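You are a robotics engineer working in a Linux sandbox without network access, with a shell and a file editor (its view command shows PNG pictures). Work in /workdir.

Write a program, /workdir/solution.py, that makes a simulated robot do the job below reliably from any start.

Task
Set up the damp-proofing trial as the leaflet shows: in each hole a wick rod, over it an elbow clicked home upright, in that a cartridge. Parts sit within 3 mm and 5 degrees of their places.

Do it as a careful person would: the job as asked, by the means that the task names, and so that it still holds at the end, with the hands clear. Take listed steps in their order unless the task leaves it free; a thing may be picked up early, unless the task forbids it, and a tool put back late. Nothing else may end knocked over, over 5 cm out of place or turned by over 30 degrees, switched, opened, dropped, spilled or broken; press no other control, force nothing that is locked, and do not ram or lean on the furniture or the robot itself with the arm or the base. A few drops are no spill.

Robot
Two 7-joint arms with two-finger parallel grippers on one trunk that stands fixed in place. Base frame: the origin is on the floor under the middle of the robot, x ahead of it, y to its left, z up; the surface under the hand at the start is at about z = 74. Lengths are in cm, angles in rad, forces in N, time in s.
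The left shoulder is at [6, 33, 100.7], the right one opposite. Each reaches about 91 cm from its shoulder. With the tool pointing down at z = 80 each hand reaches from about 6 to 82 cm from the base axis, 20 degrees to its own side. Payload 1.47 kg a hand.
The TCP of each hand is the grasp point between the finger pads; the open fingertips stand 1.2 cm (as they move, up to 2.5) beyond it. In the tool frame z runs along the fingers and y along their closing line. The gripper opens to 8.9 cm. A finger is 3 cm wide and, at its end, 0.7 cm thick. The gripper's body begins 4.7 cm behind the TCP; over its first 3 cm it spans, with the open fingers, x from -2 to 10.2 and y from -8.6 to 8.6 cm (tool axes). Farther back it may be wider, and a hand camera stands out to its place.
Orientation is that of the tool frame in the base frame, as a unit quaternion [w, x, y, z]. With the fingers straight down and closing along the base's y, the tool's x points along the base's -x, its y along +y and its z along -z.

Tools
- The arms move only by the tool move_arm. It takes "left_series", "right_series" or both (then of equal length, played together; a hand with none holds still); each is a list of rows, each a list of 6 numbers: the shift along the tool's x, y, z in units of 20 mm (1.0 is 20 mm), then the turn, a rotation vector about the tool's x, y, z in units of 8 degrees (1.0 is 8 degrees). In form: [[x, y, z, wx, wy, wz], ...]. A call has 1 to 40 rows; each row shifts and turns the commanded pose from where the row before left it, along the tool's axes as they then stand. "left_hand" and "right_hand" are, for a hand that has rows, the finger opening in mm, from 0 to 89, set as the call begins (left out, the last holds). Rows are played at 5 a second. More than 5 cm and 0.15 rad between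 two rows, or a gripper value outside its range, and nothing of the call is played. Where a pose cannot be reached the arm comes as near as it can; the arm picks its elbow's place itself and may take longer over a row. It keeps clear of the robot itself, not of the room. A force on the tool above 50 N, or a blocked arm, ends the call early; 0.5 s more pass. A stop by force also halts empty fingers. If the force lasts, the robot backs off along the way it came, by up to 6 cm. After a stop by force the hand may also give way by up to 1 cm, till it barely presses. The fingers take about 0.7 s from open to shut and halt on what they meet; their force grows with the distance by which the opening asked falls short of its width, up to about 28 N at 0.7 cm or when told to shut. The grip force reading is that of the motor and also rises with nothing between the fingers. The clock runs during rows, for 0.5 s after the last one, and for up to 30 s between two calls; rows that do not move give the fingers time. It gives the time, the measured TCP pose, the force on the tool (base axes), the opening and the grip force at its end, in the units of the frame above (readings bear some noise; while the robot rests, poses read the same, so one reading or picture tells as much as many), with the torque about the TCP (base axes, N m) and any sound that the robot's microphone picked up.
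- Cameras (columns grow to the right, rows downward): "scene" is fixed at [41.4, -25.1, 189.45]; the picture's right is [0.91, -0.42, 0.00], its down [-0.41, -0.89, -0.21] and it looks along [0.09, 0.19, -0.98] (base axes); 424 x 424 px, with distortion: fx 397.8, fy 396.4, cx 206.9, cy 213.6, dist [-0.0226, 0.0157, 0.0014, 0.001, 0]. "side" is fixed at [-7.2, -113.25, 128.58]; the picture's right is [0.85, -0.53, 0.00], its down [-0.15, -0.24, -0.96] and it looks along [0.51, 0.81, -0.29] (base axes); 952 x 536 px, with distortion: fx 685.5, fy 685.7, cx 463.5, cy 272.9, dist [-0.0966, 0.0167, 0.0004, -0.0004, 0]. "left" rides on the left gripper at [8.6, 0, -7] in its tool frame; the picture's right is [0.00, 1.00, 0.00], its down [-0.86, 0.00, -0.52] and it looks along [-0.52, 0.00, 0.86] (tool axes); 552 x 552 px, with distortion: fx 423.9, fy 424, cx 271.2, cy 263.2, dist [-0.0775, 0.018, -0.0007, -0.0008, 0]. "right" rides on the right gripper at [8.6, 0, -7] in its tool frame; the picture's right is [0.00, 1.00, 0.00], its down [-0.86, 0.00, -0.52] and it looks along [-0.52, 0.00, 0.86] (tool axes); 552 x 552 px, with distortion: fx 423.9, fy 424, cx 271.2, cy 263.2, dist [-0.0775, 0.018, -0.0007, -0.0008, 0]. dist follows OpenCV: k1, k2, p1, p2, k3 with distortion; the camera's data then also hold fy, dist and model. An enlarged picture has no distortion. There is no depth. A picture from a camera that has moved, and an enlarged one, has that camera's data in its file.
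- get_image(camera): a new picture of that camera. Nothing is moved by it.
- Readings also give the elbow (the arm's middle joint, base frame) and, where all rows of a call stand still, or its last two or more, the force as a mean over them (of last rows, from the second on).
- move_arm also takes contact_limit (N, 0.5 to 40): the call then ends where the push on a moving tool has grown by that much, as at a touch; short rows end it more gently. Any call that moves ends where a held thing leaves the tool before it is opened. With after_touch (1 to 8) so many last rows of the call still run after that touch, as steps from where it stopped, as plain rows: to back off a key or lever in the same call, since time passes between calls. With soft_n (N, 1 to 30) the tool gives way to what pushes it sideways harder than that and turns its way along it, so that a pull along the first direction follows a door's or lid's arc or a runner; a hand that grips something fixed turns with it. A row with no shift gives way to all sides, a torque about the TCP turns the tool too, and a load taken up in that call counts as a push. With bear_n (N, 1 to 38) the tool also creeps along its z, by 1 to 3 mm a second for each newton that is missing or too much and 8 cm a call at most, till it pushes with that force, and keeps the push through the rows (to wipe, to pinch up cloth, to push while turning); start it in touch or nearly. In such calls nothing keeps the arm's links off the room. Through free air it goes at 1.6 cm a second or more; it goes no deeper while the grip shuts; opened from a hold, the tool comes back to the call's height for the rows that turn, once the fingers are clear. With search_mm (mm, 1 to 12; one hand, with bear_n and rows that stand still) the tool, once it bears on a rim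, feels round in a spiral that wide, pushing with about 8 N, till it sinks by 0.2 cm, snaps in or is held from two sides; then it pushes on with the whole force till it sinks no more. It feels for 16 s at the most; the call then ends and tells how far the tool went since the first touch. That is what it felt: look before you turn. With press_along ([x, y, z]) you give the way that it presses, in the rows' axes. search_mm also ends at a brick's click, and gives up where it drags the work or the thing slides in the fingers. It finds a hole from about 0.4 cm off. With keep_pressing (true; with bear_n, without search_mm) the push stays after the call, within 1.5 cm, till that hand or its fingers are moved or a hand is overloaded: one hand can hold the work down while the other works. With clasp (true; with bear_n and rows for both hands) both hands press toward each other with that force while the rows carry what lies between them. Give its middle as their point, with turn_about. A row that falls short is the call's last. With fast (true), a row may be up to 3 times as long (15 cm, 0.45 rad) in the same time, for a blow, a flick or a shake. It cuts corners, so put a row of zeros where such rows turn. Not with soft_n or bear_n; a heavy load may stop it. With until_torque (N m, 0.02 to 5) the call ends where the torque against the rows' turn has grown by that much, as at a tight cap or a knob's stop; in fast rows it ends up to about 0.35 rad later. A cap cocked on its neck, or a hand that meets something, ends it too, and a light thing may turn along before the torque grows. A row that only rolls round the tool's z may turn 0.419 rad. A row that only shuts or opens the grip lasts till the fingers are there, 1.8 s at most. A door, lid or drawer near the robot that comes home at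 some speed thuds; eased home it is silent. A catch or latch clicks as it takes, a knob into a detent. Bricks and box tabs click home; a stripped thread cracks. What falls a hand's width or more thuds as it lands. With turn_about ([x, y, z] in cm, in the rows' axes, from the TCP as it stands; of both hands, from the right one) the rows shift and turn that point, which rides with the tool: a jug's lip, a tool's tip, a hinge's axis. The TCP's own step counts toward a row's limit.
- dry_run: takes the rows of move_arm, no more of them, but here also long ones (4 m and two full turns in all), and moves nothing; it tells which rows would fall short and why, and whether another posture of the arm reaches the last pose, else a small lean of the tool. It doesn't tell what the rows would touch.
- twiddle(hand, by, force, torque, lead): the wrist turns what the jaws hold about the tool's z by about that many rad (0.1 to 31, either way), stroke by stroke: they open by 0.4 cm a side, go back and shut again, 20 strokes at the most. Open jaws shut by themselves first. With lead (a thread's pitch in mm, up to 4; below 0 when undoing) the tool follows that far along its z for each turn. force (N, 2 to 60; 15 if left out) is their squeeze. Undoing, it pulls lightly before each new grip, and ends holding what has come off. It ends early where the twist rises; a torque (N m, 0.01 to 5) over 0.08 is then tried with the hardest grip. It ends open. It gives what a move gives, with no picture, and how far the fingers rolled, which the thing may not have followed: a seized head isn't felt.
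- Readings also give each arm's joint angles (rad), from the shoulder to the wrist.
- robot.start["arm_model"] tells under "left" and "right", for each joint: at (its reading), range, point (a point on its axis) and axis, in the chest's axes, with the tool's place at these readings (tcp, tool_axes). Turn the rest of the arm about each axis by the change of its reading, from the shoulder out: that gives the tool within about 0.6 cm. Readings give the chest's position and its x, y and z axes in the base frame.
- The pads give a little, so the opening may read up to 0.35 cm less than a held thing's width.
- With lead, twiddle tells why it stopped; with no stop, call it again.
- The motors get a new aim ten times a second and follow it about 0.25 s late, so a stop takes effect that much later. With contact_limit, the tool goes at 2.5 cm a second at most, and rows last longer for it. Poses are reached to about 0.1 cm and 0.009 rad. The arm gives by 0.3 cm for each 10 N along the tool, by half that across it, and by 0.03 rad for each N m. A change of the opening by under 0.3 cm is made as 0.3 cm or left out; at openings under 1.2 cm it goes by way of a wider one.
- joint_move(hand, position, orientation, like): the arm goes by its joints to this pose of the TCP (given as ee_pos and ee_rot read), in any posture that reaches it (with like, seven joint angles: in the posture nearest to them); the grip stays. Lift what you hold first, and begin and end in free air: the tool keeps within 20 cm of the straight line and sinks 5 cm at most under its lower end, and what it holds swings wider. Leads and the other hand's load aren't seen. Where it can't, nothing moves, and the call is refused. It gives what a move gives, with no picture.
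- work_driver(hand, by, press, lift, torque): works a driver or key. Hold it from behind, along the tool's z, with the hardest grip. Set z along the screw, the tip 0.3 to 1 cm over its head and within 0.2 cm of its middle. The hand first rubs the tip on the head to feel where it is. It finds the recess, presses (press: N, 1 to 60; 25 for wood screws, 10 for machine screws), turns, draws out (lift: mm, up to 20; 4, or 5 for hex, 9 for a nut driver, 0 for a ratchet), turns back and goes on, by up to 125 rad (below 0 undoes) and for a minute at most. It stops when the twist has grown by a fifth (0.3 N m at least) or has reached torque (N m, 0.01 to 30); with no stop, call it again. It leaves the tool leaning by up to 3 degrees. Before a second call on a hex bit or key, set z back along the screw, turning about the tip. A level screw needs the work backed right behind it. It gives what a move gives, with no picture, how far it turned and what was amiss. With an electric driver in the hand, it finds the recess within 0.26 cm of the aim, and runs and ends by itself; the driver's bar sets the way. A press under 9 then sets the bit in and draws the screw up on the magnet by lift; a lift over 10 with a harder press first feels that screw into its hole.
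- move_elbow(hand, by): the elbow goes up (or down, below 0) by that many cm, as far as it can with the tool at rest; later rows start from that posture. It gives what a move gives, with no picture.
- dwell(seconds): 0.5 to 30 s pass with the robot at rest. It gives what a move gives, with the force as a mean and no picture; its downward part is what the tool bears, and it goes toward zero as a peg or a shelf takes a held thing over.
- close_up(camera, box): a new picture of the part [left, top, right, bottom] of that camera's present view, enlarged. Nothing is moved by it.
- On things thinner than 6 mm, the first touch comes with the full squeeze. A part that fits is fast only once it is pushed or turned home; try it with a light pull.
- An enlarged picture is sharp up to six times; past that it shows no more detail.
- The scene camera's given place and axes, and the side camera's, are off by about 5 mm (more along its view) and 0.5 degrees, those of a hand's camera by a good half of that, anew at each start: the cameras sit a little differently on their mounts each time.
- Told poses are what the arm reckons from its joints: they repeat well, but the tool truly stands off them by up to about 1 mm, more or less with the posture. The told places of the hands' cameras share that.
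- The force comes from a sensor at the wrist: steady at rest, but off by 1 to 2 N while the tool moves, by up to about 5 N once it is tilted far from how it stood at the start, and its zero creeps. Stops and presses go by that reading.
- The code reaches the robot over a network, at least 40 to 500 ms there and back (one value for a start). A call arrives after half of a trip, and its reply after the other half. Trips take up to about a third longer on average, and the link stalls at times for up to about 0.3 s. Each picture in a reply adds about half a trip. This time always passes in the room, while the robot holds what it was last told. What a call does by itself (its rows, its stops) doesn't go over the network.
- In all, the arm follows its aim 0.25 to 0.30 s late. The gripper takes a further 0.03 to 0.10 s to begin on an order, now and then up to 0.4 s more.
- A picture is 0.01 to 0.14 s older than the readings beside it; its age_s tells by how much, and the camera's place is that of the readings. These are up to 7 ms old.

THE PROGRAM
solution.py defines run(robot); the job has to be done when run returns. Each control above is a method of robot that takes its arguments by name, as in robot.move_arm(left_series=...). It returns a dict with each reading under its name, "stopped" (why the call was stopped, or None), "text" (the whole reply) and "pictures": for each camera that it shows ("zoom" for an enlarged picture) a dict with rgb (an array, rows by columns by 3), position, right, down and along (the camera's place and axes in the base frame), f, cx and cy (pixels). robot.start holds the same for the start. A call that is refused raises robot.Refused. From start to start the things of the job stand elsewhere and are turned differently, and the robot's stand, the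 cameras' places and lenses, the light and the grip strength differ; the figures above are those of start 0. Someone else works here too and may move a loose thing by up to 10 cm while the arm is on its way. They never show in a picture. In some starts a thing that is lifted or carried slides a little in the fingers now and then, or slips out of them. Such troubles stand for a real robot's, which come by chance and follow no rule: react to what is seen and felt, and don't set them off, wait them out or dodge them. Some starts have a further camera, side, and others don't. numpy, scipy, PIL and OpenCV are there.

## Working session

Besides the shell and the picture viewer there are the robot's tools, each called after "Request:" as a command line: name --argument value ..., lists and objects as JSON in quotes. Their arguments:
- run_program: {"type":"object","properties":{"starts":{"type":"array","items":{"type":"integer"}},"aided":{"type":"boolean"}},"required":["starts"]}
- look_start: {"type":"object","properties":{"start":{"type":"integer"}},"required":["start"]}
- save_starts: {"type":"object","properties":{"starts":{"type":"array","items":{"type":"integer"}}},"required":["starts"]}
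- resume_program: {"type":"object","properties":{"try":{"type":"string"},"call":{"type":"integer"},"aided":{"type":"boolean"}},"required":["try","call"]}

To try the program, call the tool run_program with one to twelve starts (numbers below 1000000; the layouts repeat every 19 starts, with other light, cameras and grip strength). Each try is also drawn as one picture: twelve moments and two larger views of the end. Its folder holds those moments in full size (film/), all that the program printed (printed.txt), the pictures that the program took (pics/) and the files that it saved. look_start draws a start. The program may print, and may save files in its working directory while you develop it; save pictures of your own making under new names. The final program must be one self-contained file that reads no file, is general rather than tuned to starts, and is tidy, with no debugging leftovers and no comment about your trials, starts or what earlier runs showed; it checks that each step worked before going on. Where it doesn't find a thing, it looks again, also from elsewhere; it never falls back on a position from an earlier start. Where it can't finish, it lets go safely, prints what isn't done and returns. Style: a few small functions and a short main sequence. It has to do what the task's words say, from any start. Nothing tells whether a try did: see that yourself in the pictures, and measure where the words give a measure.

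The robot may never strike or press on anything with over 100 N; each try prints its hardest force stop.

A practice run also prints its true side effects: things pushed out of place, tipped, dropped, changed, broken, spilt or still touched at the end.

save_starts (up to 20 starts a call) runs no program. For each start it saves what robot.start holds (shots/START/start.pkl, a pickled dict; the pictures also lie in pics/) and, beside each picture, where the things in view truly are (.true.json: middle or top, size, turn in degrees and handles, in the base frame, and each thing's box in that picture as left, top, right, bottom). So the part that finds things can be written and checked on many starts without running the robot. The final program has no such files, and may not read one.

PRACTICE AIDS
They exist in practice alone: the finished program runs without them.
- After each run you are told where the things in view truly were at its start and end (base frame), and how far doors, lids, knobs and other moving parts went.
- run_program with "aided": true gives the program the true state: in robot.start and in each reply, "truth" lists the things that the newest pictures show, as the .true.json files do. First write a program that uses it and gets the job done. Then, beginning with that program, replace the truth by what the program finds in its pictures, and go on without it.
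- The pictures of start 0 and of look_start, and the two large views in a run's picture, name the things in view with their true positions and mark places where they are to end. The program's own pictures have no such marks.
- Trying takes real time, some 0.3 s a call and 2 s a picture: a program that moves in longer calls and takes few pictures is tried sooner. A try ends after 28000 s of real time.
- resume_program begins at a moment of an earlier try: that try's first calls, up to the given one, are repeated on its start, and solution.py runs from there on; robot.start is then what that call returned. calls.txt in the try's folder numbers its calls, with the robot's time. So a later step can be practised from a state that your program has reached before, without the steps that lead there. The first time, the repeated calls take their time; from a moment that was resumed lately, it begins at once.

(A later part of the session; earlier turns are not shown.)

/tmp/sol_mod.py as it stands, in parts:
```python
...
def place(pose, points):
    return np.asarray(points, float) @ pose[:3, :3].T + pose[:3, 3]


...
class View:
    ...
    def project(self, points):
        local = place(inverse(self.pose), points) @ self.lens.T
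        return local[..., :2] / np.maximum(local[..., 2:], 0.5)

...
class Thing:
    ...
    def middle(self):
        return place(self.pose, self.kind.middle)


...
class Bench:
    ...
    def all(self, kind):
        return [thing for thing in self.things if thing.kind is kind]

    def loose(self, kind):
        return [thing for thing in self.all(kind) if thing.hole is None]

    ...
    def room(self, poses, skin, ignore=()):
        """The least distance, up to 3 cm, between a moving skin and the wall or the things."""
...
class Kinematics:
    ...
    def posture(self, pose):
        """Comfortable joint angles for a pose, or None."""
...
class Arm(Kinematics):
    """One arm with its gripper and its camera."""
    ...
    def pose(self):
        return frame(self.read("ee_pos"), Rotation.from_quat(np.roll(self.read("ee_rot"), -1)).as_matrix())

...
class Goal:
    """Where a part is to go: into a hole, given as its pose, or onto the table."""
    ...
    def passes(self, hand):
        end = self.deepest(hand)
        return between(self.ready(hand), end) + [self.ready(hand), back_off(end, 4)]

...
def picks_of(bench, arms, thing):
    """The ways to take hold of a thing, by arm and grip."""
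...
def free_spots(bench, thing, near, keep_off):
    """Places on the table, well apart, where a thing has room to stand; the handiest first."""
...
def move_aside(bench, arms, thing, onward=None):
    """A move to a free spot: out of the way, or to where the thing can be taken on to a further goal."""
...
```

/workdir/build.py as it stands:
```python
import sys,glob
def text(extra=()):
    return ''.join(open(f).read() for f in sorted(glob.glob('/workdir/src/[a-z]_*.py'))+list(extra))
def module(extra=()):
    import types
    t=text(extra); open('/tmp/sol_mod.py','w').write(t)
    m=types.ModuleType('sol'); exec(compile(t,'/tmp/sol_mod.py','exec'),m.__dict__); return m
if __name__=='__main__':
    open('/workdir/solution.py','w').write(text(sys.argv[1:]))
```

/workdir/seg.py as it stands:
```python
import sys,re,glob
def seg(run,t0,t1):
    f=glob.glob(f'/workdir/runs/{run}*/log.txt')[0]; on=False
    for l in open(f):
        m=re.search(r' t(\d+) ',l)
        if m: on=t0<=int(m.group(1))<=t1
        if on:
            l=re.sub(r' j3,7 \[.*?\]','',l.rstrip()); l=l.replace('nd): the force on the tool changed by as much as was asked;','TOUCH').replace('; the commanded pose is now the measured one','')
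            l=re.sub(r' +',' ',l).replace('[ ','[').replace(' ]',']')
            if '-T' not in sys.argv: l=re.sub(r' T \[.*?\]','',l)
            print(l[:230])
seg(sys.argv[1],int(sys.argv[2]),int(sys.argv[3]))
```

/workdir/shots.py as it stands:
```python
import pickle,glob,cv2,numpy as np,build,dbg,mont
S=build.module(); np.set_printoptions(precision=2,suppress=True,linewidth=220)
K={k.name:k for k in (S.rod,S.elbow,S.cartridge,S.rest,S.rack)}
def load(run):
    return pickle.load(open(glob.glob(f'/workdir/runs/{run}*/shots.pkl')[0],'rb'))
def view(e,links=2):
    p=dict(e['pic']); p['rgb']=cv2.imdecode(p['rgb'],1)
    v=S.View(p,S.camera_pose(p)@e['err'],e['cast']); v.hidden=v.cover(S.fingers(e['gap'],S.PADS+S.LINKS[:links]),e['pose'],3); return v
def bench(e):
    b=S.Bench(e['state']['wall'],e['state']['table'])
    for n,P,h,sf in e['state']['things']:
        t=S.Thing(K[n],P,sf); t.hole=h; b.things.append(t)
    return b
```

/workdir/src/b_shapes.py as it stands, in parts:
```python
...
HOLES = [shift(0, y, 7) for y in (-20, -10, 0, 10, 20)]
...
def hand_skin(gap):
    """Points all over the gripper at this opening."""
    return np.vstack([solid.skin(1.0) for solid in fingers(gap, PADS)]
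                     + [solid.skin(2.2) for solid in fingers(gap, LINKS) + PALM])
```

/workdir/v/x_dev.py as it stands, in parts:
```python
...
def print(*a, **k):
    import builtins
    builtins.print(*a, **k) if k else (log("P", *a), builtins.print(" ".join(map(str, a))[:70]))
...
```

```bash
cd /workdir && for s in 8 17; do echo "--- $s"; grep -v "^  #" runs/020_start$s/log.txt | cut -c1-210 | head -48; done
```

```text
--- 8
survey wall [55.69 -2.11 74.  ] 0.125322355531443 [('wick rod', 5), ('elbow', 5), ('cartridge', 5), ('wick rest', 1), ('rack', 1)]
> stock [('wick rod', 5), ('elbow', 5), ('cartridge', 5)]
== t63 real 81 left cartridge at [48.52 -7.15 81.24] -> [67.62 31.91 74.  ] grip 0 [120.   0.   0.] [165.1   0.   -0. ] open 6.2 6.2
> pick est-true [0.02 0.06 0.05] axis [-0. -0.  1.] true [48.7, -7.2, 81.2] yaw -47.0 tilt 0 ft [74.0, 88.5]
> pick est-true [0.01 0.04 0.04] axis [-0. -0.  1.] true [48.7, -7.2, 81.2] yaw -47.0 tilt 0 ft [74.0, 88.5]
> DROP at [48.71 21.52 94.45]
! carry: dropped for the test
! deliver: dropped for the test
P Setback: dropped for the test
> stock [('wick rod', 5), ('elbow', 5), ('cartridge', 5)]
> wall right [55.89 -1.95 73.96] [0.02 0.06 0.09] False
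> wall left [55.86 -2.08 73.9 ] [ 0.01  0.07 -0.17] False
== t136 real 151 left wick rod at [35.77  7.   76.  ] -> 4 grip 1 [ 8.2  4.  -0. ] [0.1 4.  0. ] open 3.2 3.2
> pick est-true [-0.09 -0.05 -0.  ] axis [ 0.99  0.14 -0.  ] true [35.9, 6.6, 76.0] yaw -82.0 tilt 90 ft [75.3, 76.7]
> pick est-true [-0.15 -0.02 -0.  ] axis [ 0.99  0.14 -0.  ] true [35.9, 6.6, 76.0] yaw -82.0 tilt 90 ft [75.3, 76.7]
> grip shift [-0.04 -0.    0.05] turn [0.02 0.39 0.25]  est-true [-0.1   0.03  0.01] axis [ 1.   -0.01 -0.  ] true [48.2, 17.8, 80.9] yaw -90.0 tilt 90 ft [80.2, 81.6]
> press left -0.1 False 
> press left 0.14 True 
> regrip True
== t178 real 187 left wick rod at [36.65  2.17 76.  ] -> 3 grip 1 [ 8.1  4.  -0. ] [0.1 4.  0. ] open 3.2 3.2
> pick est-true [-0.01 -0.08  0.  ] axis [ 0.99  0.14 -0.  ] true [36.5, 2.0, 76.0] yaw -82.0 tilt 90 ft [75.3, 76.7]
> pick est-true [-0.05 -0.05  0.  ] axis [ 0.99  0.14 -0.  ] true [36.5, 2.0, 76.0] yaw -82.0 tilt 90 ft [75.3, 76.7]
> grip shift [0.03 0.   0.06] turn [0.02 0.52 0.22]  est-true [-0.04 -0.02 -0.02] axis [ 1. -0. -0.] true [48.1, 7.9, 80.9] yaw -90.0 tilt 90 ft [80.2, 81.6]
> press left -0.03 False 
> press left 0.13 True 
> regrip True
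== t220 real 223 left wick rod at [37.25 -2.13 76.  ] -> 2 grip 1 [8.2 4.  0. ] [0.1 4.  0. ] open 3.2 3.2
> pick est-true [ 0.05  0.37 -0.  ] axis [ 0.99  0.14 -0.  ] true [37.2, -2.5, 76.0] yaw -82.0 tilt 90 ft [75.3, 76.7]
> pick est-true [-0.15 -0.   -0.  ] axis [ 0.99  0.14 -0.  ] true [37.2, -2.5, 76.0] yaw -82.0 tilt 90 ft [75.3, 76.7]
> pick est-true [0.07 0.01 0.  ] axis [ 0.99  0.14 -0.  ] true [37.2, -2.5, 76.0] yaw -82.0 tilt 90 ft [75.3, 76.7]
> DROP at [44.55 -2.21 82.42]
! carry: dropped for the test
! deliver: dropped for the test
P Setback: dropped for the test
> stock [('wick rod', 5), ('elbow', 5), ('cartridge', 5)]
== t253 real 251 left wick rod at [37.94 -6.93 76.  ] -> 2 grip 1 [ 8.  4. -0.] [0.1 4.  0. ] open 3.2 3.2
> pick est-true [ 0.01 -0.1   0.  ] axis [ 0.99  0.14 -0.  ] true [37.8, -6.9, 76.0] yaw -82.0 tilt 90 ft [75.3, 76.7]
> pick est-true [-0.04 -0.06  0.  ] axis [ 0.99  0.14 -0.  ] true [37.8, -6.9, 76.0] yaw -82.0 tilt 90 ft [75.3, 76.7]
> grip shift [-0.01 -0.01 -0.01] turn [0.02 0.2  0.22]  est-true [-0.09 -0.02 -0.07] axis [ 1.   -0.01 -0.01] true [48.1, -2.1, 81.0] yaw -90.0 tilt 90 ft [80.3, 81.6]
> press left -0.04 False 
> press left 0.06 True 
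> regrip True
== t290 real 282 left wick rod at [ 38.57 -11.37  76.  ] -> 1 grip 1 [8.1 4.  0. ] [0.1 4.  0. ] open 3.2 3.2
> pick est-true [0.07 0.03 0.  ] axis [0.99 0.14 0.  ] true [38.5, -11.4, 76.0] yaw -82.0 tilt 90 ft [75.3, 76.7]
> pick est-true [ 0.03 -0.01  0.  ] axis [ 0.99  0.14 -0.  ] true [38.5, -11.4, 76.0] yaw -82.0 tilt 90 ft [75.3, 76.7]
> grip shift [ 0.19 -0.02  0.07] turn [0.03 0.28 0.23]  est-true [-0.04  0.01 -0.02] axis [ 1. -0. -0.] true [47.8, -12.1, 80.9] yaw -90.0 tilt 90 ft [80.2, 81.6]
! feed: the wick rod has slid too far in the fingers
! deliver: the wick rod has slid too far in the fingers
--- 17
survey wall [60.74  7.8  74.  ] 0.2992062394386083 [('wick rod', 5), ('elbow', 5), ('cartridge', 5), ('wick rest', 1), ('rack', 1)]
> stock [('wick rod', 5), ('elbow', 5), ('cartridge', 5)]
== t45 real 82 right cartridge at [ 51.83 -16.06  81.24] -> [ 69.   -42.16  74.  ] grip 0 [90. -0.  0.] [60.3 -0.   0. ] open 6.2 6.2
> pick est-true [ 0.11 -0.03  0.05] axis [0. 0. 1.] true [51.8, -15.9, 81.2] yaw -48.0 tilt 0 ft [74.0, 88.5]
> pick est-true [ 0.11 -0.04  0.05] axis [0. 0. 1.] true [51.8, -15.9, 81.2] yaw -48.0 tilt 0 ft [74.0, 88.5]
> grip shift [ 0.01 -0.01  0.02] turn [-0.17 -0.25 -0.  ]  est-true [ 0.01 -0.08 -0.02] axis [-0.   -0.01  1.  ] true [69.0, -42.1, 83.8] yaw -78.0 tilt 0 ft [76.5, 91.1]
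> press left -0.02 True 
== t96 real 122 right cartridge at [55.7  -4.94 81.24] -> [ 78.92 -26.11  74.  ] grip 2 [-135.  -15.    0.] [-164.7  -15.    -0. ] open 6.2 6.2
> pick est-true [-0.01  0.02  0.05] axis [-0.  0.  1.] true [55.6, -4.8, 81.2] yaw 103.0 tilt 0 ft [74.0, 88.5]
> pick est-true [-0.01  0.04  0.04] axis [0. 0. 1.] true [55.6, -4.8, 81.2] yaw 103.0 tilt 0 ft [74.0, 88.5]
> grip shift [ 0.03 -0.07 -0.06] turn [-0.08 -0.67 -0.03]  est-true [-0.01  0.13  0.05] axis [0.01 0.01 1.  ] true [78.9, -26.1, 83.7] yaw 74.0 tilt 1 ft [76.4, 91.0]
> press left 0.06 True 
> wall right [60.94  7.92 73.97] [-0.04  0.07 -0.04] False
> wall left [60.82  7.92 73.96] [-0.03  0.07 -0.1 ] False
== t161 real 173 left wick rod at [40.91  4.37 76.  ] -> 4 grip 1 [-18.8   4.    0. ] [ 0.3  4.  -0. ] open 3.2 3.2
> pick est-true [ 0.01  0.02 -0.  ] axis [-0.95  0.33  0.  ] true [40.9, 4.5, 76.0] yaw -109.0 tilt 90 ft [75.3, 76.7]
> pick est-true [ 0.18 -0.06  0.  ] axis [-0.95  0.33  0.  ] true [40.9, 4.5, 76.0] yaw -109.0 tilt 90 ft [75.3, 76.7]
> grip shift [ 0.14 -0.01 -0.01] turn [0.02 0.4  0.18]  est-true [ 0.02 -0.04  0.05] axis [ 1.   -0.01 -0.01] true [52.8, 27.9, 80.9] yaw -90.0 tilt 90 ft [80.2, 81.6]
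! feed: the wick rod has slid too far in the fingers
! deliver: the wick rod has slid too far in the fingers
P Setback: the wick rod has slid too far in the fingers
> set_down
> grip shift [ 0.25 -0.   -0.02] turn [0.03 0.44 0.25]  est-true [-0.08 -0.06  0.05] axis [ 0.94 -0.33 -0.  ] true [41.1, 4.5, 78.5] yaw -109.0 tilt 90 ft [77.8, 79.2]
> press left 0.01 True 
> stock [('wick rod', 5), ('elbow', 5), ('cartridge', 5)]
== t198 real 204 left wick rod at [46.43 21.38 76.  ] -> 4 grip 1 [161.2   4.    0. ] [ 0.3  4.  -0. ] open 3.2 3.2
> pick est-true [-0.16 -0.01 -0.  ] axis [-0.95  0.33 -0.  ] true [46.7, 21.4, 76.0] yaw -109.0 tilt 90 ft [75.3, 76.7]
> pick est-true [-0.15 -0.07  0.  ] axis [-0.95  0.33  0.  ] true [46.7, 21.4, 76.0] yaw -109.0 tilt 90 ft [75.3, 76.7]
> grip shift [ 0.1   0.02 -0.04] turn [0.   0.22 0.14]  est-true [-0.07  0.02  0.01] axis [ 1. -0. -0.] true [52.9, 27.9, 81.0] yaw 90.0 tilt 90 ft [80.2, 81.7]
! feed: the wick rod has slid too far in the fingers
! deliver: the wick rod has slid too far in the fingers
P Setback: the wick rod has slid too far in the fingers
> set_down
> DROP at [48.68 23.24 84.96]
! carry: dropped for the test
! deliver: dropped for the test
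! set_down: dropped for the test
> stock [('wick rod', 5), ('elbow', 5), ('cartridge', 5)]
== t241 real 241 left wick rod at [42.09  8.39 76.  ] -> 4 grip 1 [-19.   4.   0.] [ 0.3  4.  -0. ] open 3.2 3.2
> pick est-true [-0.08 -0.06  0.  ] axis [-0.95  0.33  0.  ] true [42.3, 8.5, 76.0] yaw -109.0 tilt 90 ft [75.3, 76.7]
> pick est-true [-0.1  -0.05  0.  ] axis [-0.95  0.33  0.  ] true [42.3, 8.5, 76.0] yaw -109.0 tilt 90 ft [75.3, 76.7]
> grip shift [-0.01  0.   -0.02] turn [0.02 0.38 0.19]  est-true [-0.03  0.03  0.04] axis [ 1.   -0.01 -0.01] true [53.0, 27.8, 80.9] yaw -90.0 tilt 90 ft [80.2, 81.6]
> press left 1.93 False 
> grip shift [-0.03 -0.02 -0.06] turn [0.03 0.44 0.24]  est-true [-0.05 -0.08  0.09] axis [ 1. -0. -0.] true [53.1, 27.9, 80.8] yaw -90.0 tilt 90 ft [80.1, 81.5]
> press left -0.14 False 
> press left -0.13 True 
> regrip True
== t290 real 279 left wick rod at [43.66 12.92 76.  ] -> 3 grip 1 [-19.1   4.   -0. ] [ 0.3  4.  -0. ] open 3.2 3.2
```

```bash
cd /workdir && cat t14.py | head -40; cat > t28.py <<'E'
from shots import *
import sys
run=sys.argv[1]; name=sys.argv[2]
sh=load(run); e=sh[-1]; b=bench(e)
k=K[name]
for t in b.all(k): print('known',t.hole,t.middle(),t.pose[:3,0],t.pose[:3,2],round(t.seen_from,1))
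for t in b.all(S.rest)+b.all(S.rack): print(t.kind.name,t.middle(),t.pose[:3,0])
seen={}
for e in sh[-16:]:
    for t in e['truth']:
        if name in t['name'] and 'rest' not in t['name']: seen[tuple(t['centre'])]=t
for t in seen.values(): print({a:t[a] for a in t if a in('centre','yaw','tilt','foot_top_z','size')})
E
for r in 0 1 6 8; do echo == $r; python3 t28.py 020_start$r/ "wick rod" 2>&1 | tail -16; done
```

```text
import build, pickle, numpy as np, time, sys, truth, walls, glob, json, data
S=build.module(); np.set_printoptions(precision=1,suppress=True,linewidth=200)
def thing(t):
    n=t['name']; c=np.array(t['centre'])
    if n=='wick rod': return S.Thing(S.rod,S.frame(c)@S.spin('z',t['yaw']+90))
    if n=='feed elbow': return S.Thing(S.elbow,S.frame(c)@S.spin('z',t['yaw']+90)@S.shift(-2.3,0,-1.325))
    if n=='fluid cartridge' and t['tilt']<5: return S.Thing(S.cartridge,S.frame(c-(0,0,7.2)))
    if n=='fluid cartridge': return S.Thing(S.cartridge,S.frame(c)@S.spin('z',180)@S.ALONG_X@S.shift(z=-7.25))
def make(s):
    x,y=walls.W[s]; wall=S.shift(x,y,74)
    b=S.Bench(wall,np.float32([[[x-27,y-65]],[[x+48,y-65]],[[x+48,y+65]],[[x-27,y+65]]]))
    b.things=[t for t in map(thing,truth.things(s)) if t]
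    R=b.all(S.rod); P=R[0].pose.copy(); P[:3,3]=np.mean([r.pose[:3,3] for r in R],0)-(0,0,2)
    b.things+=[S.Thing(S.rest,P),S.Thing(S.rack,S.shift(x-6.875,y-36,74))]
    class Rb: start=pickle.load(open(f'shots/{s}/start.pkl','rb'))
    return b,[S.Arm(Rb,n) for n in ('left','right')]
def desc(m):
    def tl(P): return f"y{S.wrapped(S.heading(P[:3,1])-90):.0f}t{-np.degrees(np.arcsin(P[2,0])):.0f}"
    n=m.arm.whole_turns(m.pick.pose,m.drop.pose)
    return f"{m.arm.name[0].upper()}{m.thing.kind.name[0]}{m.goal.hole if m.goal.hole is not None else m.goal.pose[:2,3].round().astype(int).tolist()}"+(f"[{tl(m.pick.pose)}>{tl(m.drop.pose)}]" if m.thing.kind is S.cartridge or not m.pick.grip.final else '')+('@' if n else '')+(f"s{max(m.arm.stretch(m.drop.pose),m.arm.stretch(m.pick.pose)):.0f}" if max(m.arm.stretch(m.drop.pose),m.arm.stretch(m.pick.pose))>60 else '')
if __name__=='__main__':
  for s in [int(a) for a in sys.argv[1:]] or range(19):
    b,arms=make(s); t0=time.time(); out=[]; fav=None
    for kind in (S.rod,S.elbow,S.cartridge):
        for hole in (4,3,2,1,0):
            for _ in range(8):
                m=next(filter(None,S.moves_toward(b,arms,S.Goal(b,kind,b.wall@S.HOLES[hole]@kind.seat,hole),fav)),None)
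                if m is None: out.append(f'FAIL-{kind.name}{hole}'); break
                out.append(desc(m)); m.thing.pose=m.goal.pose; m.thing.hole=m.goal.hole; fav=m.arm
                if m.goal.hole is not None: break
    print(s,f'{time.time()-t0:.0f}s',len(out),' '.join(out),flush=True)
== 0
Traceback (most recent call last):
  File "/workdir/t28.py", line 4, in <module>
    sh=load(run); e=sh[-1]; b=bench(e)
  File "/workdir/shots.py", line 5, in load
    return pickle.load(open(glob.glob(f'/workdir/runs/{run}*/shots.pkl')[0],'rb'))
                            ~~~~~~~~~~~~~~~~~~~~~~~~~~~~~~~~~~~~~~~~~~~~^^^
IndexError: list index out of range
== 1
Traceback (most recent call last):
  File "/workdir/t28.py", line 4, in <module>
    sh=load(run); e=sh[-1]; b=bench(e)
  File "/workdir/shots.py", line 5, in load
    return pickle.load(open(glob.glob(f'/workdir/runs/{run}*/shots.pkl')[0],'rb'))
                            ~~~~~~~~~~~~~~~~~~~~~~~~~~~~~~~~~~~~~~~~~~~~^^^
IndexError: list index out of range
== 6
Traceback (most recent call last):
  File "/workdir/t28.py", line 4, in <module>
    sh=load(run); e=sh[-1]; b=bench(e)
  File "/workdir/shots.py", line 5, in load
    return pickle.load(open(glob.glob(f'/workdir/runs/{run}*/shots.pkl')[0],'rb'))
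                            ~~~~~~~~~~~~~~~~~~~~~~~~~~~~~~~~~~~~~~~~~~~~^^^
IndexError: list index out of range
== 8
Traceback (most recent call last):
  File "/workdir/t28.py", line 4, in <module>
    sh=load(run); e=sh[-1]; b=bench(e)
  File "/workdir/shots.py", line 5, in load
    return pickle.load(open(glob.glob(f'/workdir/runs/{run}*/shots.pkl')[0],'rb'))
                            ~~~~~~~~~~~~~~~~~~~~~~~~~~~~~~~~~~~~~~~~~~~~^^^
IndexError: list index out of range
```

```bash
cd /workdir && sed -i "s#glob.glob(f'/workdir/runs/{run}\*/shots.pkl')\[0\]#f'/workdir/runs/{run}/shots.pkl'#" shots.py && sed -i "s#glob.glob(f'/workdir/runs/{run}\*/log.txt')\[0\]#f'/workdir/runs/{run}/log.txt'#" seg.py; for r in 0 1 6 8; do echo == $r; python3 t28.py 020_start$r "wick rod" 2>&1 | tail -16; done;  for r in 3 17; do echo == $r; python3 t28.py 020_start$r "elbow" 2>&1 | tail -16; done
```

```text
== 0
known 4 [63.92 23.12 81.  ] [ 1.   -0.01 -0.  ] [ 0. -0.  1.] inf
known 3 [63.84 13.12 81.  ] [ 1.   -0.01 -0.  ] [ 0. -0.  1.] inf
known 2 [63.76  3.12 81.  ] [ 1.   -0.01 -0.  ] [ 0. -0.  1.] inf
known None [53.29 -6.88 74.6 ] [ 1.  0. -0.] [ 0. -0.  1.] 39.5
known 1 [63.69 -6.88 81.  ] [ 1.   -0.01 -0.  ] [ 0. -0.  1.] inf
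wick rest [41.98  4.48 74.83] [ 1.    0.03 -0.  ]
rack [ 63.47 -35.26  75.4 ] [ 1.    0.05 -0.  ]
{'centre': [63.8, -7.0, 80.9], 'size': [1.2, 1.2, 11.4], 'yaw': -90.0, 'tilt': 90, 'foot_top_z': [80.3, 81.6]}
{'centre': [63.8, 13.0, 80.9], 'size': [1.2, 1.2, 11.4], 'yaw': -90.0, 'tilt': 90, 'foot_top_z': [80.3, 81.6]}
{'centre': [63.7, 23.0, 80.9], 'size': [1.2, 1.2, 11.4], 'yaw': -90.0, 'tilt': 90, 'foot_top_z': [80.3, 81.6]}
{'centre': [63.8, 3.0, 80.9], 'size': [1.2, 1.2, 11.4], 'yaw': -90.0, 'tilt': 90, 'foot_top_z': [80.3, 81.6]}
{'centre': [53.1, -6.9, 74.6], 'size': [1.2, 1.2, 11.4], 'yaw': -90.0, 'tilt': 90, 'foot_top_z': [73.9, 75.3]}
== 1
known 4 [53.84 32.97 81.  ] [ 1.  0. -0.] [ 0. -0.  1.] inf
known None [38.93 18.8  74.6 ] [ 0.96  0.29 -0.  ] [0. 0. 1.] 52.0
known 3 [53.87 22.97 81.  ] [ 1.  0. -0.] [ 0. -0.  1.] inf
known 2 [53.9  12.97 81.  ] [ 1.  0. -0.] [ 0. -0.  1.] inf
known 1 [53.93  2.97 81.  ] [ 1.  0. -0.] [ 0. -0.  1.] inf
wick rest [33.25 20.62 74.82] [0.96 0.27 0.  ]
rack [ 44.69 -22.01  75.37] [1.   0.03 0.  ]
{'centre': [53.8, 3.0, 80.9], 'size': [1.2, 1.2, 11.4], 'yaw': -90.0, 'tilt': 90, 'foot_top_z': [80.2, 81.7]}
{'centre': [53.8, 13.0, 80.9], 'size': [1.2, 1.2, 11.4], 'yaw': -90.0, 'tilt': 90, 'foot_top_z': [80.2, 81.7]}
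{'centre': [53.8, 33.0, 80.9], 'size': [1.2, 1.2, 11.4], 'yaw': -90.0, 'tilt': 90, 'foot_top_z': [80.2, 81.6]}
{'centre': [38.9, 19.8, 75.7], 'size': [1.2, 1.2, 11.4], 'yaw': -84.0, 'tilt': 78, 'foot_top_z': [73.9, 77.6]}
{'centre': [53.8, 23.0, 80.9], 'size': [1.2, 1.2, 11.4], 'yaw': -90.0, 'tilt': 90, 'foot_top_z': [80.3, 81.6]}
== 6
known 4 [53.95 22.9  81.  ] [ 1. -0. -0.] [ 0. -0.  1.] inf
known None [43.01 12.06 74.6 ] [ 1. -0.  0.] [-0. -0.  1.] 26.4
known 3 [53.9 12.9 81. ] [ 1. -0. -0.] [ 0. -0.  1.] inf
known 2 [53.86  2.9  81.  ] [ 1. -0. -0.] [ 0. -0.  1.] inf
known 1 [53.82 -7.1  81.  ] [ 1. -0. -0.] [ 0. -0.  1.] inf
wick rest [35.12 14.19 74.8 ] [-0.85  0.53  0.  ]
rack [ 44.32 -33.69  75.39] [ 1.   -0.01  0.  ]
{'centre': [53.8, -7.0, 80.9], 'size': [1.2, 1.2, 11.4], 'yaw': -90.0, 'tilt': 90, 'foot_top_z': [80.2, 81.6]}
{'centre': [53.8, 23.0, 80.9], 'size': [1.2, 1.2, 11.4], 'yaw': 90.0, 'tilt': 90, 'foot_top_z': [80.3, 81.6]}
{'centre': [43.1, 12.2, 75.5], 'size': [1.2, 1.2, 11.4], 'yaw': -115.0, 'tilt': 80, 'foot_top_z': [73.8, 77.2]}
{'centre': [53.7, 13.0, 80.9], 'size': [1.2, 1.2, 11.4], 'yaw': -90.0, 'tilt': 90, 'foot_top_z': [80.3, 81.6]}
{'centre': [53.8, 3.0, 80.9], 'size': [1.2, 1.2, 11.4], 'yaw': -90.0, 'tilt': 90, 'foot_top_z': [80.3, 81.6]}
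== 8
known 4 [58.57 17.9  81.  ] [ 1.  0. -0.] [ 0. -0.  1.] inf
known 3 [58.59  7.9  81.  ] [ 1.  0. -0.] [ 0. -0.  1.] inf
known None [45.4  -1.93 74.6 ] [-1.    0.01  0.  ] [0. 0. 1.] 40.9
known 2 [58.61 -2.1  81.  ] [ 1.  0. -0.] [ 0. -0.  1.] inf
known 1 [ 58.63 -12.1   81.  ] [ 1.  0. -0.] [ 0. -0.  1.] inf
wick rest [37.42 -2.77 74.83] [0.99 0.15 0.  ]
rack [ 49.19 -37.98  75.39] [ 1.  0. -0.]
{'centre': [58.7, 18.0, 80.9], 'size': [1.2, 1.2, 11.4], 'yaw': -90.0, 'tilt': 90, 'foot_top_z': [80.3, 81.6]}
{'centre': [58.8, 8.0, 80.9], 'size': [1.2, 1.2, 11.4], 'yaw': -90.0, 'tilt': 90, 'foot_top_z': [80.3, 81.5]}
{'centre': [45.4, -2.1, 75.4], 'size': [1.2, 1.2, 11.4], 'yaw': -80.0, 'tilt': 82, 'foot_top_z': [73.7, 77.0]}
{'centre': [58.8, -2.0, 80.9], 'size': [1.2, 1.2, 11.4], 'yaw': -90.0, 'tilt': 90, 'foot_top_z': [80.3, 81.6]}
{'centre': [58.8, -12.0, 80.9], 'size': [1.2, 1.2, 11.4], 'yaw': -90.0, 'tilt': 90, 'foot_top_z': [80.3, 81.6]}
== 3
known 4 [58.36 33.   82.38] [ 1.    0.01 -0.  ] [ 0. -0.  1.] inf
known 3 [58.42 23.   82.38] [ 1.    0.01 -0.  ] [ 0. -0.  1.] inf
known None [45.18 17.82 75.27] [ 0.58  0.81 -0.  ] [-0.81  0.58  0.05] 31.4
known 2 [58.49 13.   82.38] [ 1.    0.01 -0.  ] [ 0. -0.  1.] inf
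known 1 [58.56  3.   82.38] [ 1.    0.01 -0.  ] [ 0. -0.  1.] inf
wick rest [45.27  3.4  74.81] [ 1.   -0.03 -0.  ]
rack [ 54.23 -22.98  75.38] [1. 0. 0.]
{'centre': [58.5, 33.0, 82.3], 'size': [2.7, 5.1, 7.3], 'yaw': -90.0, 'tilt': 90, 'foot_top_z': [79.8, 84.9]}
{'centre': [58.5, 23.0, 82.3], 'size': [2.7, 5.1, 7.3], 'yaw': -90.0, 'tilt': 90, 'foot_top_z': [79.8, 84.9]}
{'centre': [45.2, 18.0, 75.4], 'size': [2.7, 5.1, 7.3], 'yaw': 88.0, 'tilt': 84, 'foot_top_z': [73.5, 77.3]}
{'centre': [58.5, 13.0, 82.3], 'size': [2.7, 5.1, 7.3], 'yaw': -90.0, 'tilt': 90, 'foot_top_z': [79.8, 84.9]}
{'centre': [58.5, 3.0, 82.3], 'size': [2.7, 5.1, 7.3], 'yaw': -90.0, 'tilt': 90, 'foot_top_z': [79.8, 84.9]}
== 17
known 4 [58.27 27.78 82.37] [ 1.    0.01 -0.  ] [0. 0. 1.] inf
known 3 [58.32 17.78 82.37] [ 1.    0.01 -0.  ] [0. 0. 1.] inf
known None [48.8   9.98 77.59] [0. 0. 1.] [-0.98 -0.19  0.  ] 37.9
known 2 [58.37  7.78 82.37] [ 1.    0.01 -0.  ] [0. 0. 1.] inf
known 1 [58.43 -2.22 82.37] [ 1.    0.01 -0.  ] [0. 0. 1.] inf
wick rest [43.6  12.56 74.82] [-0.94  0.33  0.  ]
rack [ 53.86 -28.11  75.39] [ 1. -0. -0.]
{'centre': [48.4, 11.8, 76.7], 'size': [2.7, 5.1, 7.3], 'yaw': -28.0, 'tilt': 104, 'foot_top_z': [73.9, 79.6]}
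{'centre': [58.5, 8.0, 82.3], 'size': [2.7, 5.1, 7.3], 'yaw': -90.0, 'tilt': 90, 'foot_top_z': [79.8, 84.9]}
{'centre': [58.5, -2.0, 82.3], 'size': [2.7, 5.1, 7.3], 'yaw': -90.0, 'tilt': 90, 'foot_top_z': [79.8, 84.9]}
{'centre': [58.5, 28.0, 82.3], 'size': [2.7, 5.1, 7.3], 'yaw': -90.0, 'tilt': 90, 'foot_top_z': [79.8, 84.9]}
{'centre': [58.5, 18.0, 82.3], 'size': [2.7, 5.1, 7.3], 'yaw': -90.0, 'tilt': 90, 'foot_top_z': [79.8, 84.9]}
```

```bash
cd /workdir && cat > t29.py <<'E'
from shots import *
import sys
def crop(run,point,n=2):
    sh=load(run); out=[]
    best=[]
    for e in sh[-30:]:
        v=view(e); px=v.project(np.array(point,float)); d=np.linalg.norm(v.pose[:3,3]-point)
        if 90<px[0]<460 and 60<px[1]<420 and not v.hidden[int(px[1]),int(px[0])]: best.append((d,len(best),v,px))
    best.sort(key=lambda b:b[0]); last=None
    for d,_,v,px in best:
        if last is not None and np.linalg.norm(last-v.pose[:3,3])<5: continue
        last=v.pose[:3,3]
        r=int(10*424/d); im=(255*(v.rgb[:,:,::-1]/255)**.8).astype(np.uint8)
        M=np.float32([[130/r,0,130-130/r*px[0]],[0,130/r,130-130/r*px[1]]])
        out.append(cv2.warpAffine(im,M,(260,260),flags=cv2.INTER_CUBIC))
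        if len(out)==n: break
    return out+[np.zeros((260,260,3),np.uint8)]*(n-len(out))
if __name__=='__main__':
    ims=[np.vstack(crop(f'020_start{r}',p)) for r,p in ((0,(53.1,-6.9,74.6)),(1,(38.9,19.8,75.7)),(6,(43.1,12.2,75.5)),(8,(45.4,-2.1,75.4)),(3,(45.2,18,75.4)),(17,(48.4,11.8,76.7)))]
    cv2.imwrite('v/o.png',np.hstack(ims))
E
python3 t29.py
```

```text
(no output)
```

View /workdir/v/o.png

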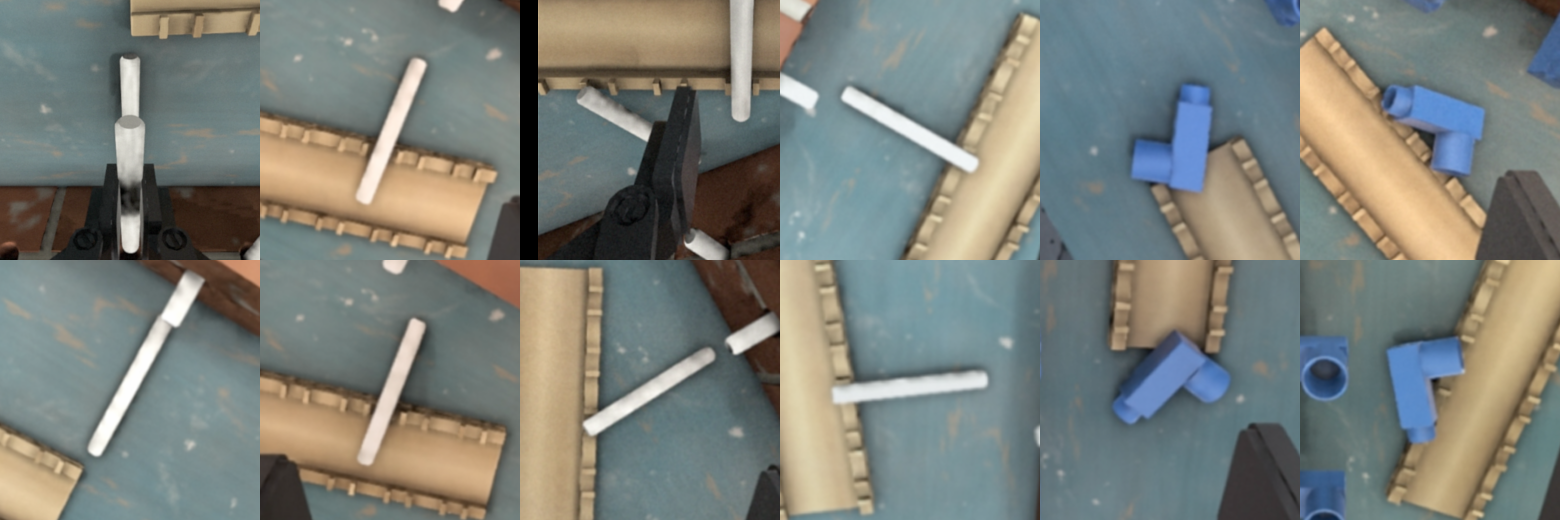

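```bash
cd /workdir && for f in runs/01[6-9]_*/log.txt runs/020_*/log.txt; do awk -v f=$(basename $(dirname $f)) '/^== /{c=$5" "$6" "$7; n++} /^  #.*held thing left/{print f, "move", n, c, $2, $5,$6,$7,$8,$9}' $f; done | cut -c1-120; ls runs | grep -c -E "^0(1[6-9]|20)_"
cat > t30.py <<'E'
from shots import *
import sys,t14
run=sys.argv[1]; k=K[sys.argv[2]]; hole=int(sys.argv[3])
sh=load(run); b=bench(sh[-1])
class Rb: start=pickle.load(open(f'shots/{run.split("start")[1]}/start.pkl','rb'))
arms=[S.Arm(Rb,n) for n in ('left','right')]
t=b.loose(k)[0]
for (arm,g),st in S.picks_of(b,arms,t).items():
    for s in st:
        if s.opening: print(arm.name,k.grips.index(g),round(s.winding),s.opening,end=' | ')
print()
goal=S.Goal(b,k,b.wall@S.HOLES[hole]@k.seat,hole)
print(S.move_aside(b,arms,t), S.move_aside(b,arms,t,goal), [p[:2,3].round().tolist() for p in S.free_spots(b,t,t.middle(),False)[:6]])
E
python3 t30.py 020_start0 "wick rod" 0
```

```text
017_start1 move 17 right cartridge at t916 [ 67.24 -21.01 99.22] [-89.1
017_start4 move 4 left wick rod t206 [57.1 27.85 81.89] [-0.3 4.1
017_start8 move 2 left wick rod t142 [47.24 17.93 81.69] [-0.4 3.7
018_start4 move 3 left cartridge at t147 [59.95 8.4 97.36] [137.3 -33.3
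019_start15 move 13 left elbow at t655 [39.93 12.95 82.49] [90.1 3.9
019_start3 move 1 right cartridge at t78 [ 55.54 -35.06 91.11] [-74.7
019_start7 move 18 right cartridge at t945 [ 64.78 -28.26 100.56] [-176.9
019_start7 move 19 right cartridge at t974 [ 70.2 -28.3 96.82] [60.1
020_start1 move 1 right cartridge at t144 [ 44.85 -10.96 96.17] [-150.1
020_start1 move 2 right cartridge at t181 [ 53.12 -35.06 105.52] [179.9
37

None None [[53.0, -15.0], [47.0, -17.0], [53.0, -3.0], [53.0, -9.0], [43.0, -21.0], [53.0, 7.0]]
```

```bash
cd /workdir && cat >> t30.py <<'E'
for (arm,g),st in list(S.picks_of(b,arms,t).items())[:8]:
    for s in st:
        hs=S.hand_skin(g.width)
        print(arm.name,k.grips.index(g),round(s.winding),'shut',round(b.room([s.pose],hs,[t]),2),'minz',round(S.place(s.pose,hs)[:,2].min(),2),'open',[round(b.room(s.passes(),S.hand_skin(round(g.width+o,1)),[t]),2) for o in (2,1)],arm.posture(s.pose) is not None)
E
python3 t30.py 020_start0 "wick rod" 0
```

```text
None None [[53.0, -15.0], [47.0, -17.0], [53.0, -3.0], [53.0, -9.0], [43.0, -21.0], [53.0, 7.0]]
left 0 41 shut -1.54 minz 73.23 open [np.float64(-1.47), np.float64(-1.55)] True
left 0 220 shut -4.99 minz 73.23 open [np.float64(-4.99), np.float64(-4.99)] True
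left 1 41 shut -0.71 minz 73.64 open [np.float64(-0.64), np.float64(-0.72)] True
left 1 220 shut -4.22 minz 73.64 open [np.float64(-4.22), np.float64(-4.22)] True
left 2 41 shut -2.72 minz 72.64 open [np.float64(-2.66), np.float64(-2.73)] True
left 3 41 shut -0.84 minz 73.58 open [np.float64(-0.77), np.float64(-0.85)] True
left 3 220 shut -4.99 minz 73.58 open [np.float64(-4.99), np.float64(-4.99)] True
left 4 41 shut -0.01 minz 73.99 open [np.float64(0.06), np.float64(-0.02)] True
left 4 220 shut -4.22 minz 73.99 open [np.float64(-4.22), np.float64(-4.22)] True
left 5 41 shut -2.02 minz 72.99 open [np.float64(-1.96), np.float64(-2.03)] True
left 6 42 shut -1.54 minz 73.23 open [np.float64(-1.47), np.float64(-1.55)] True
left 6 219 shut -4.99 minz 73.23 open [np.float64(-5.09), np.float64(-5.09)] True
left 7 42 shut -0.71 minz 73.64 open [np.float64(-0.64), np.float64(-0.72)] True
left 7 219 shut -4.76 minz 73.64 open [np.float64(-4.76), np.float64(-4.76)] True
```

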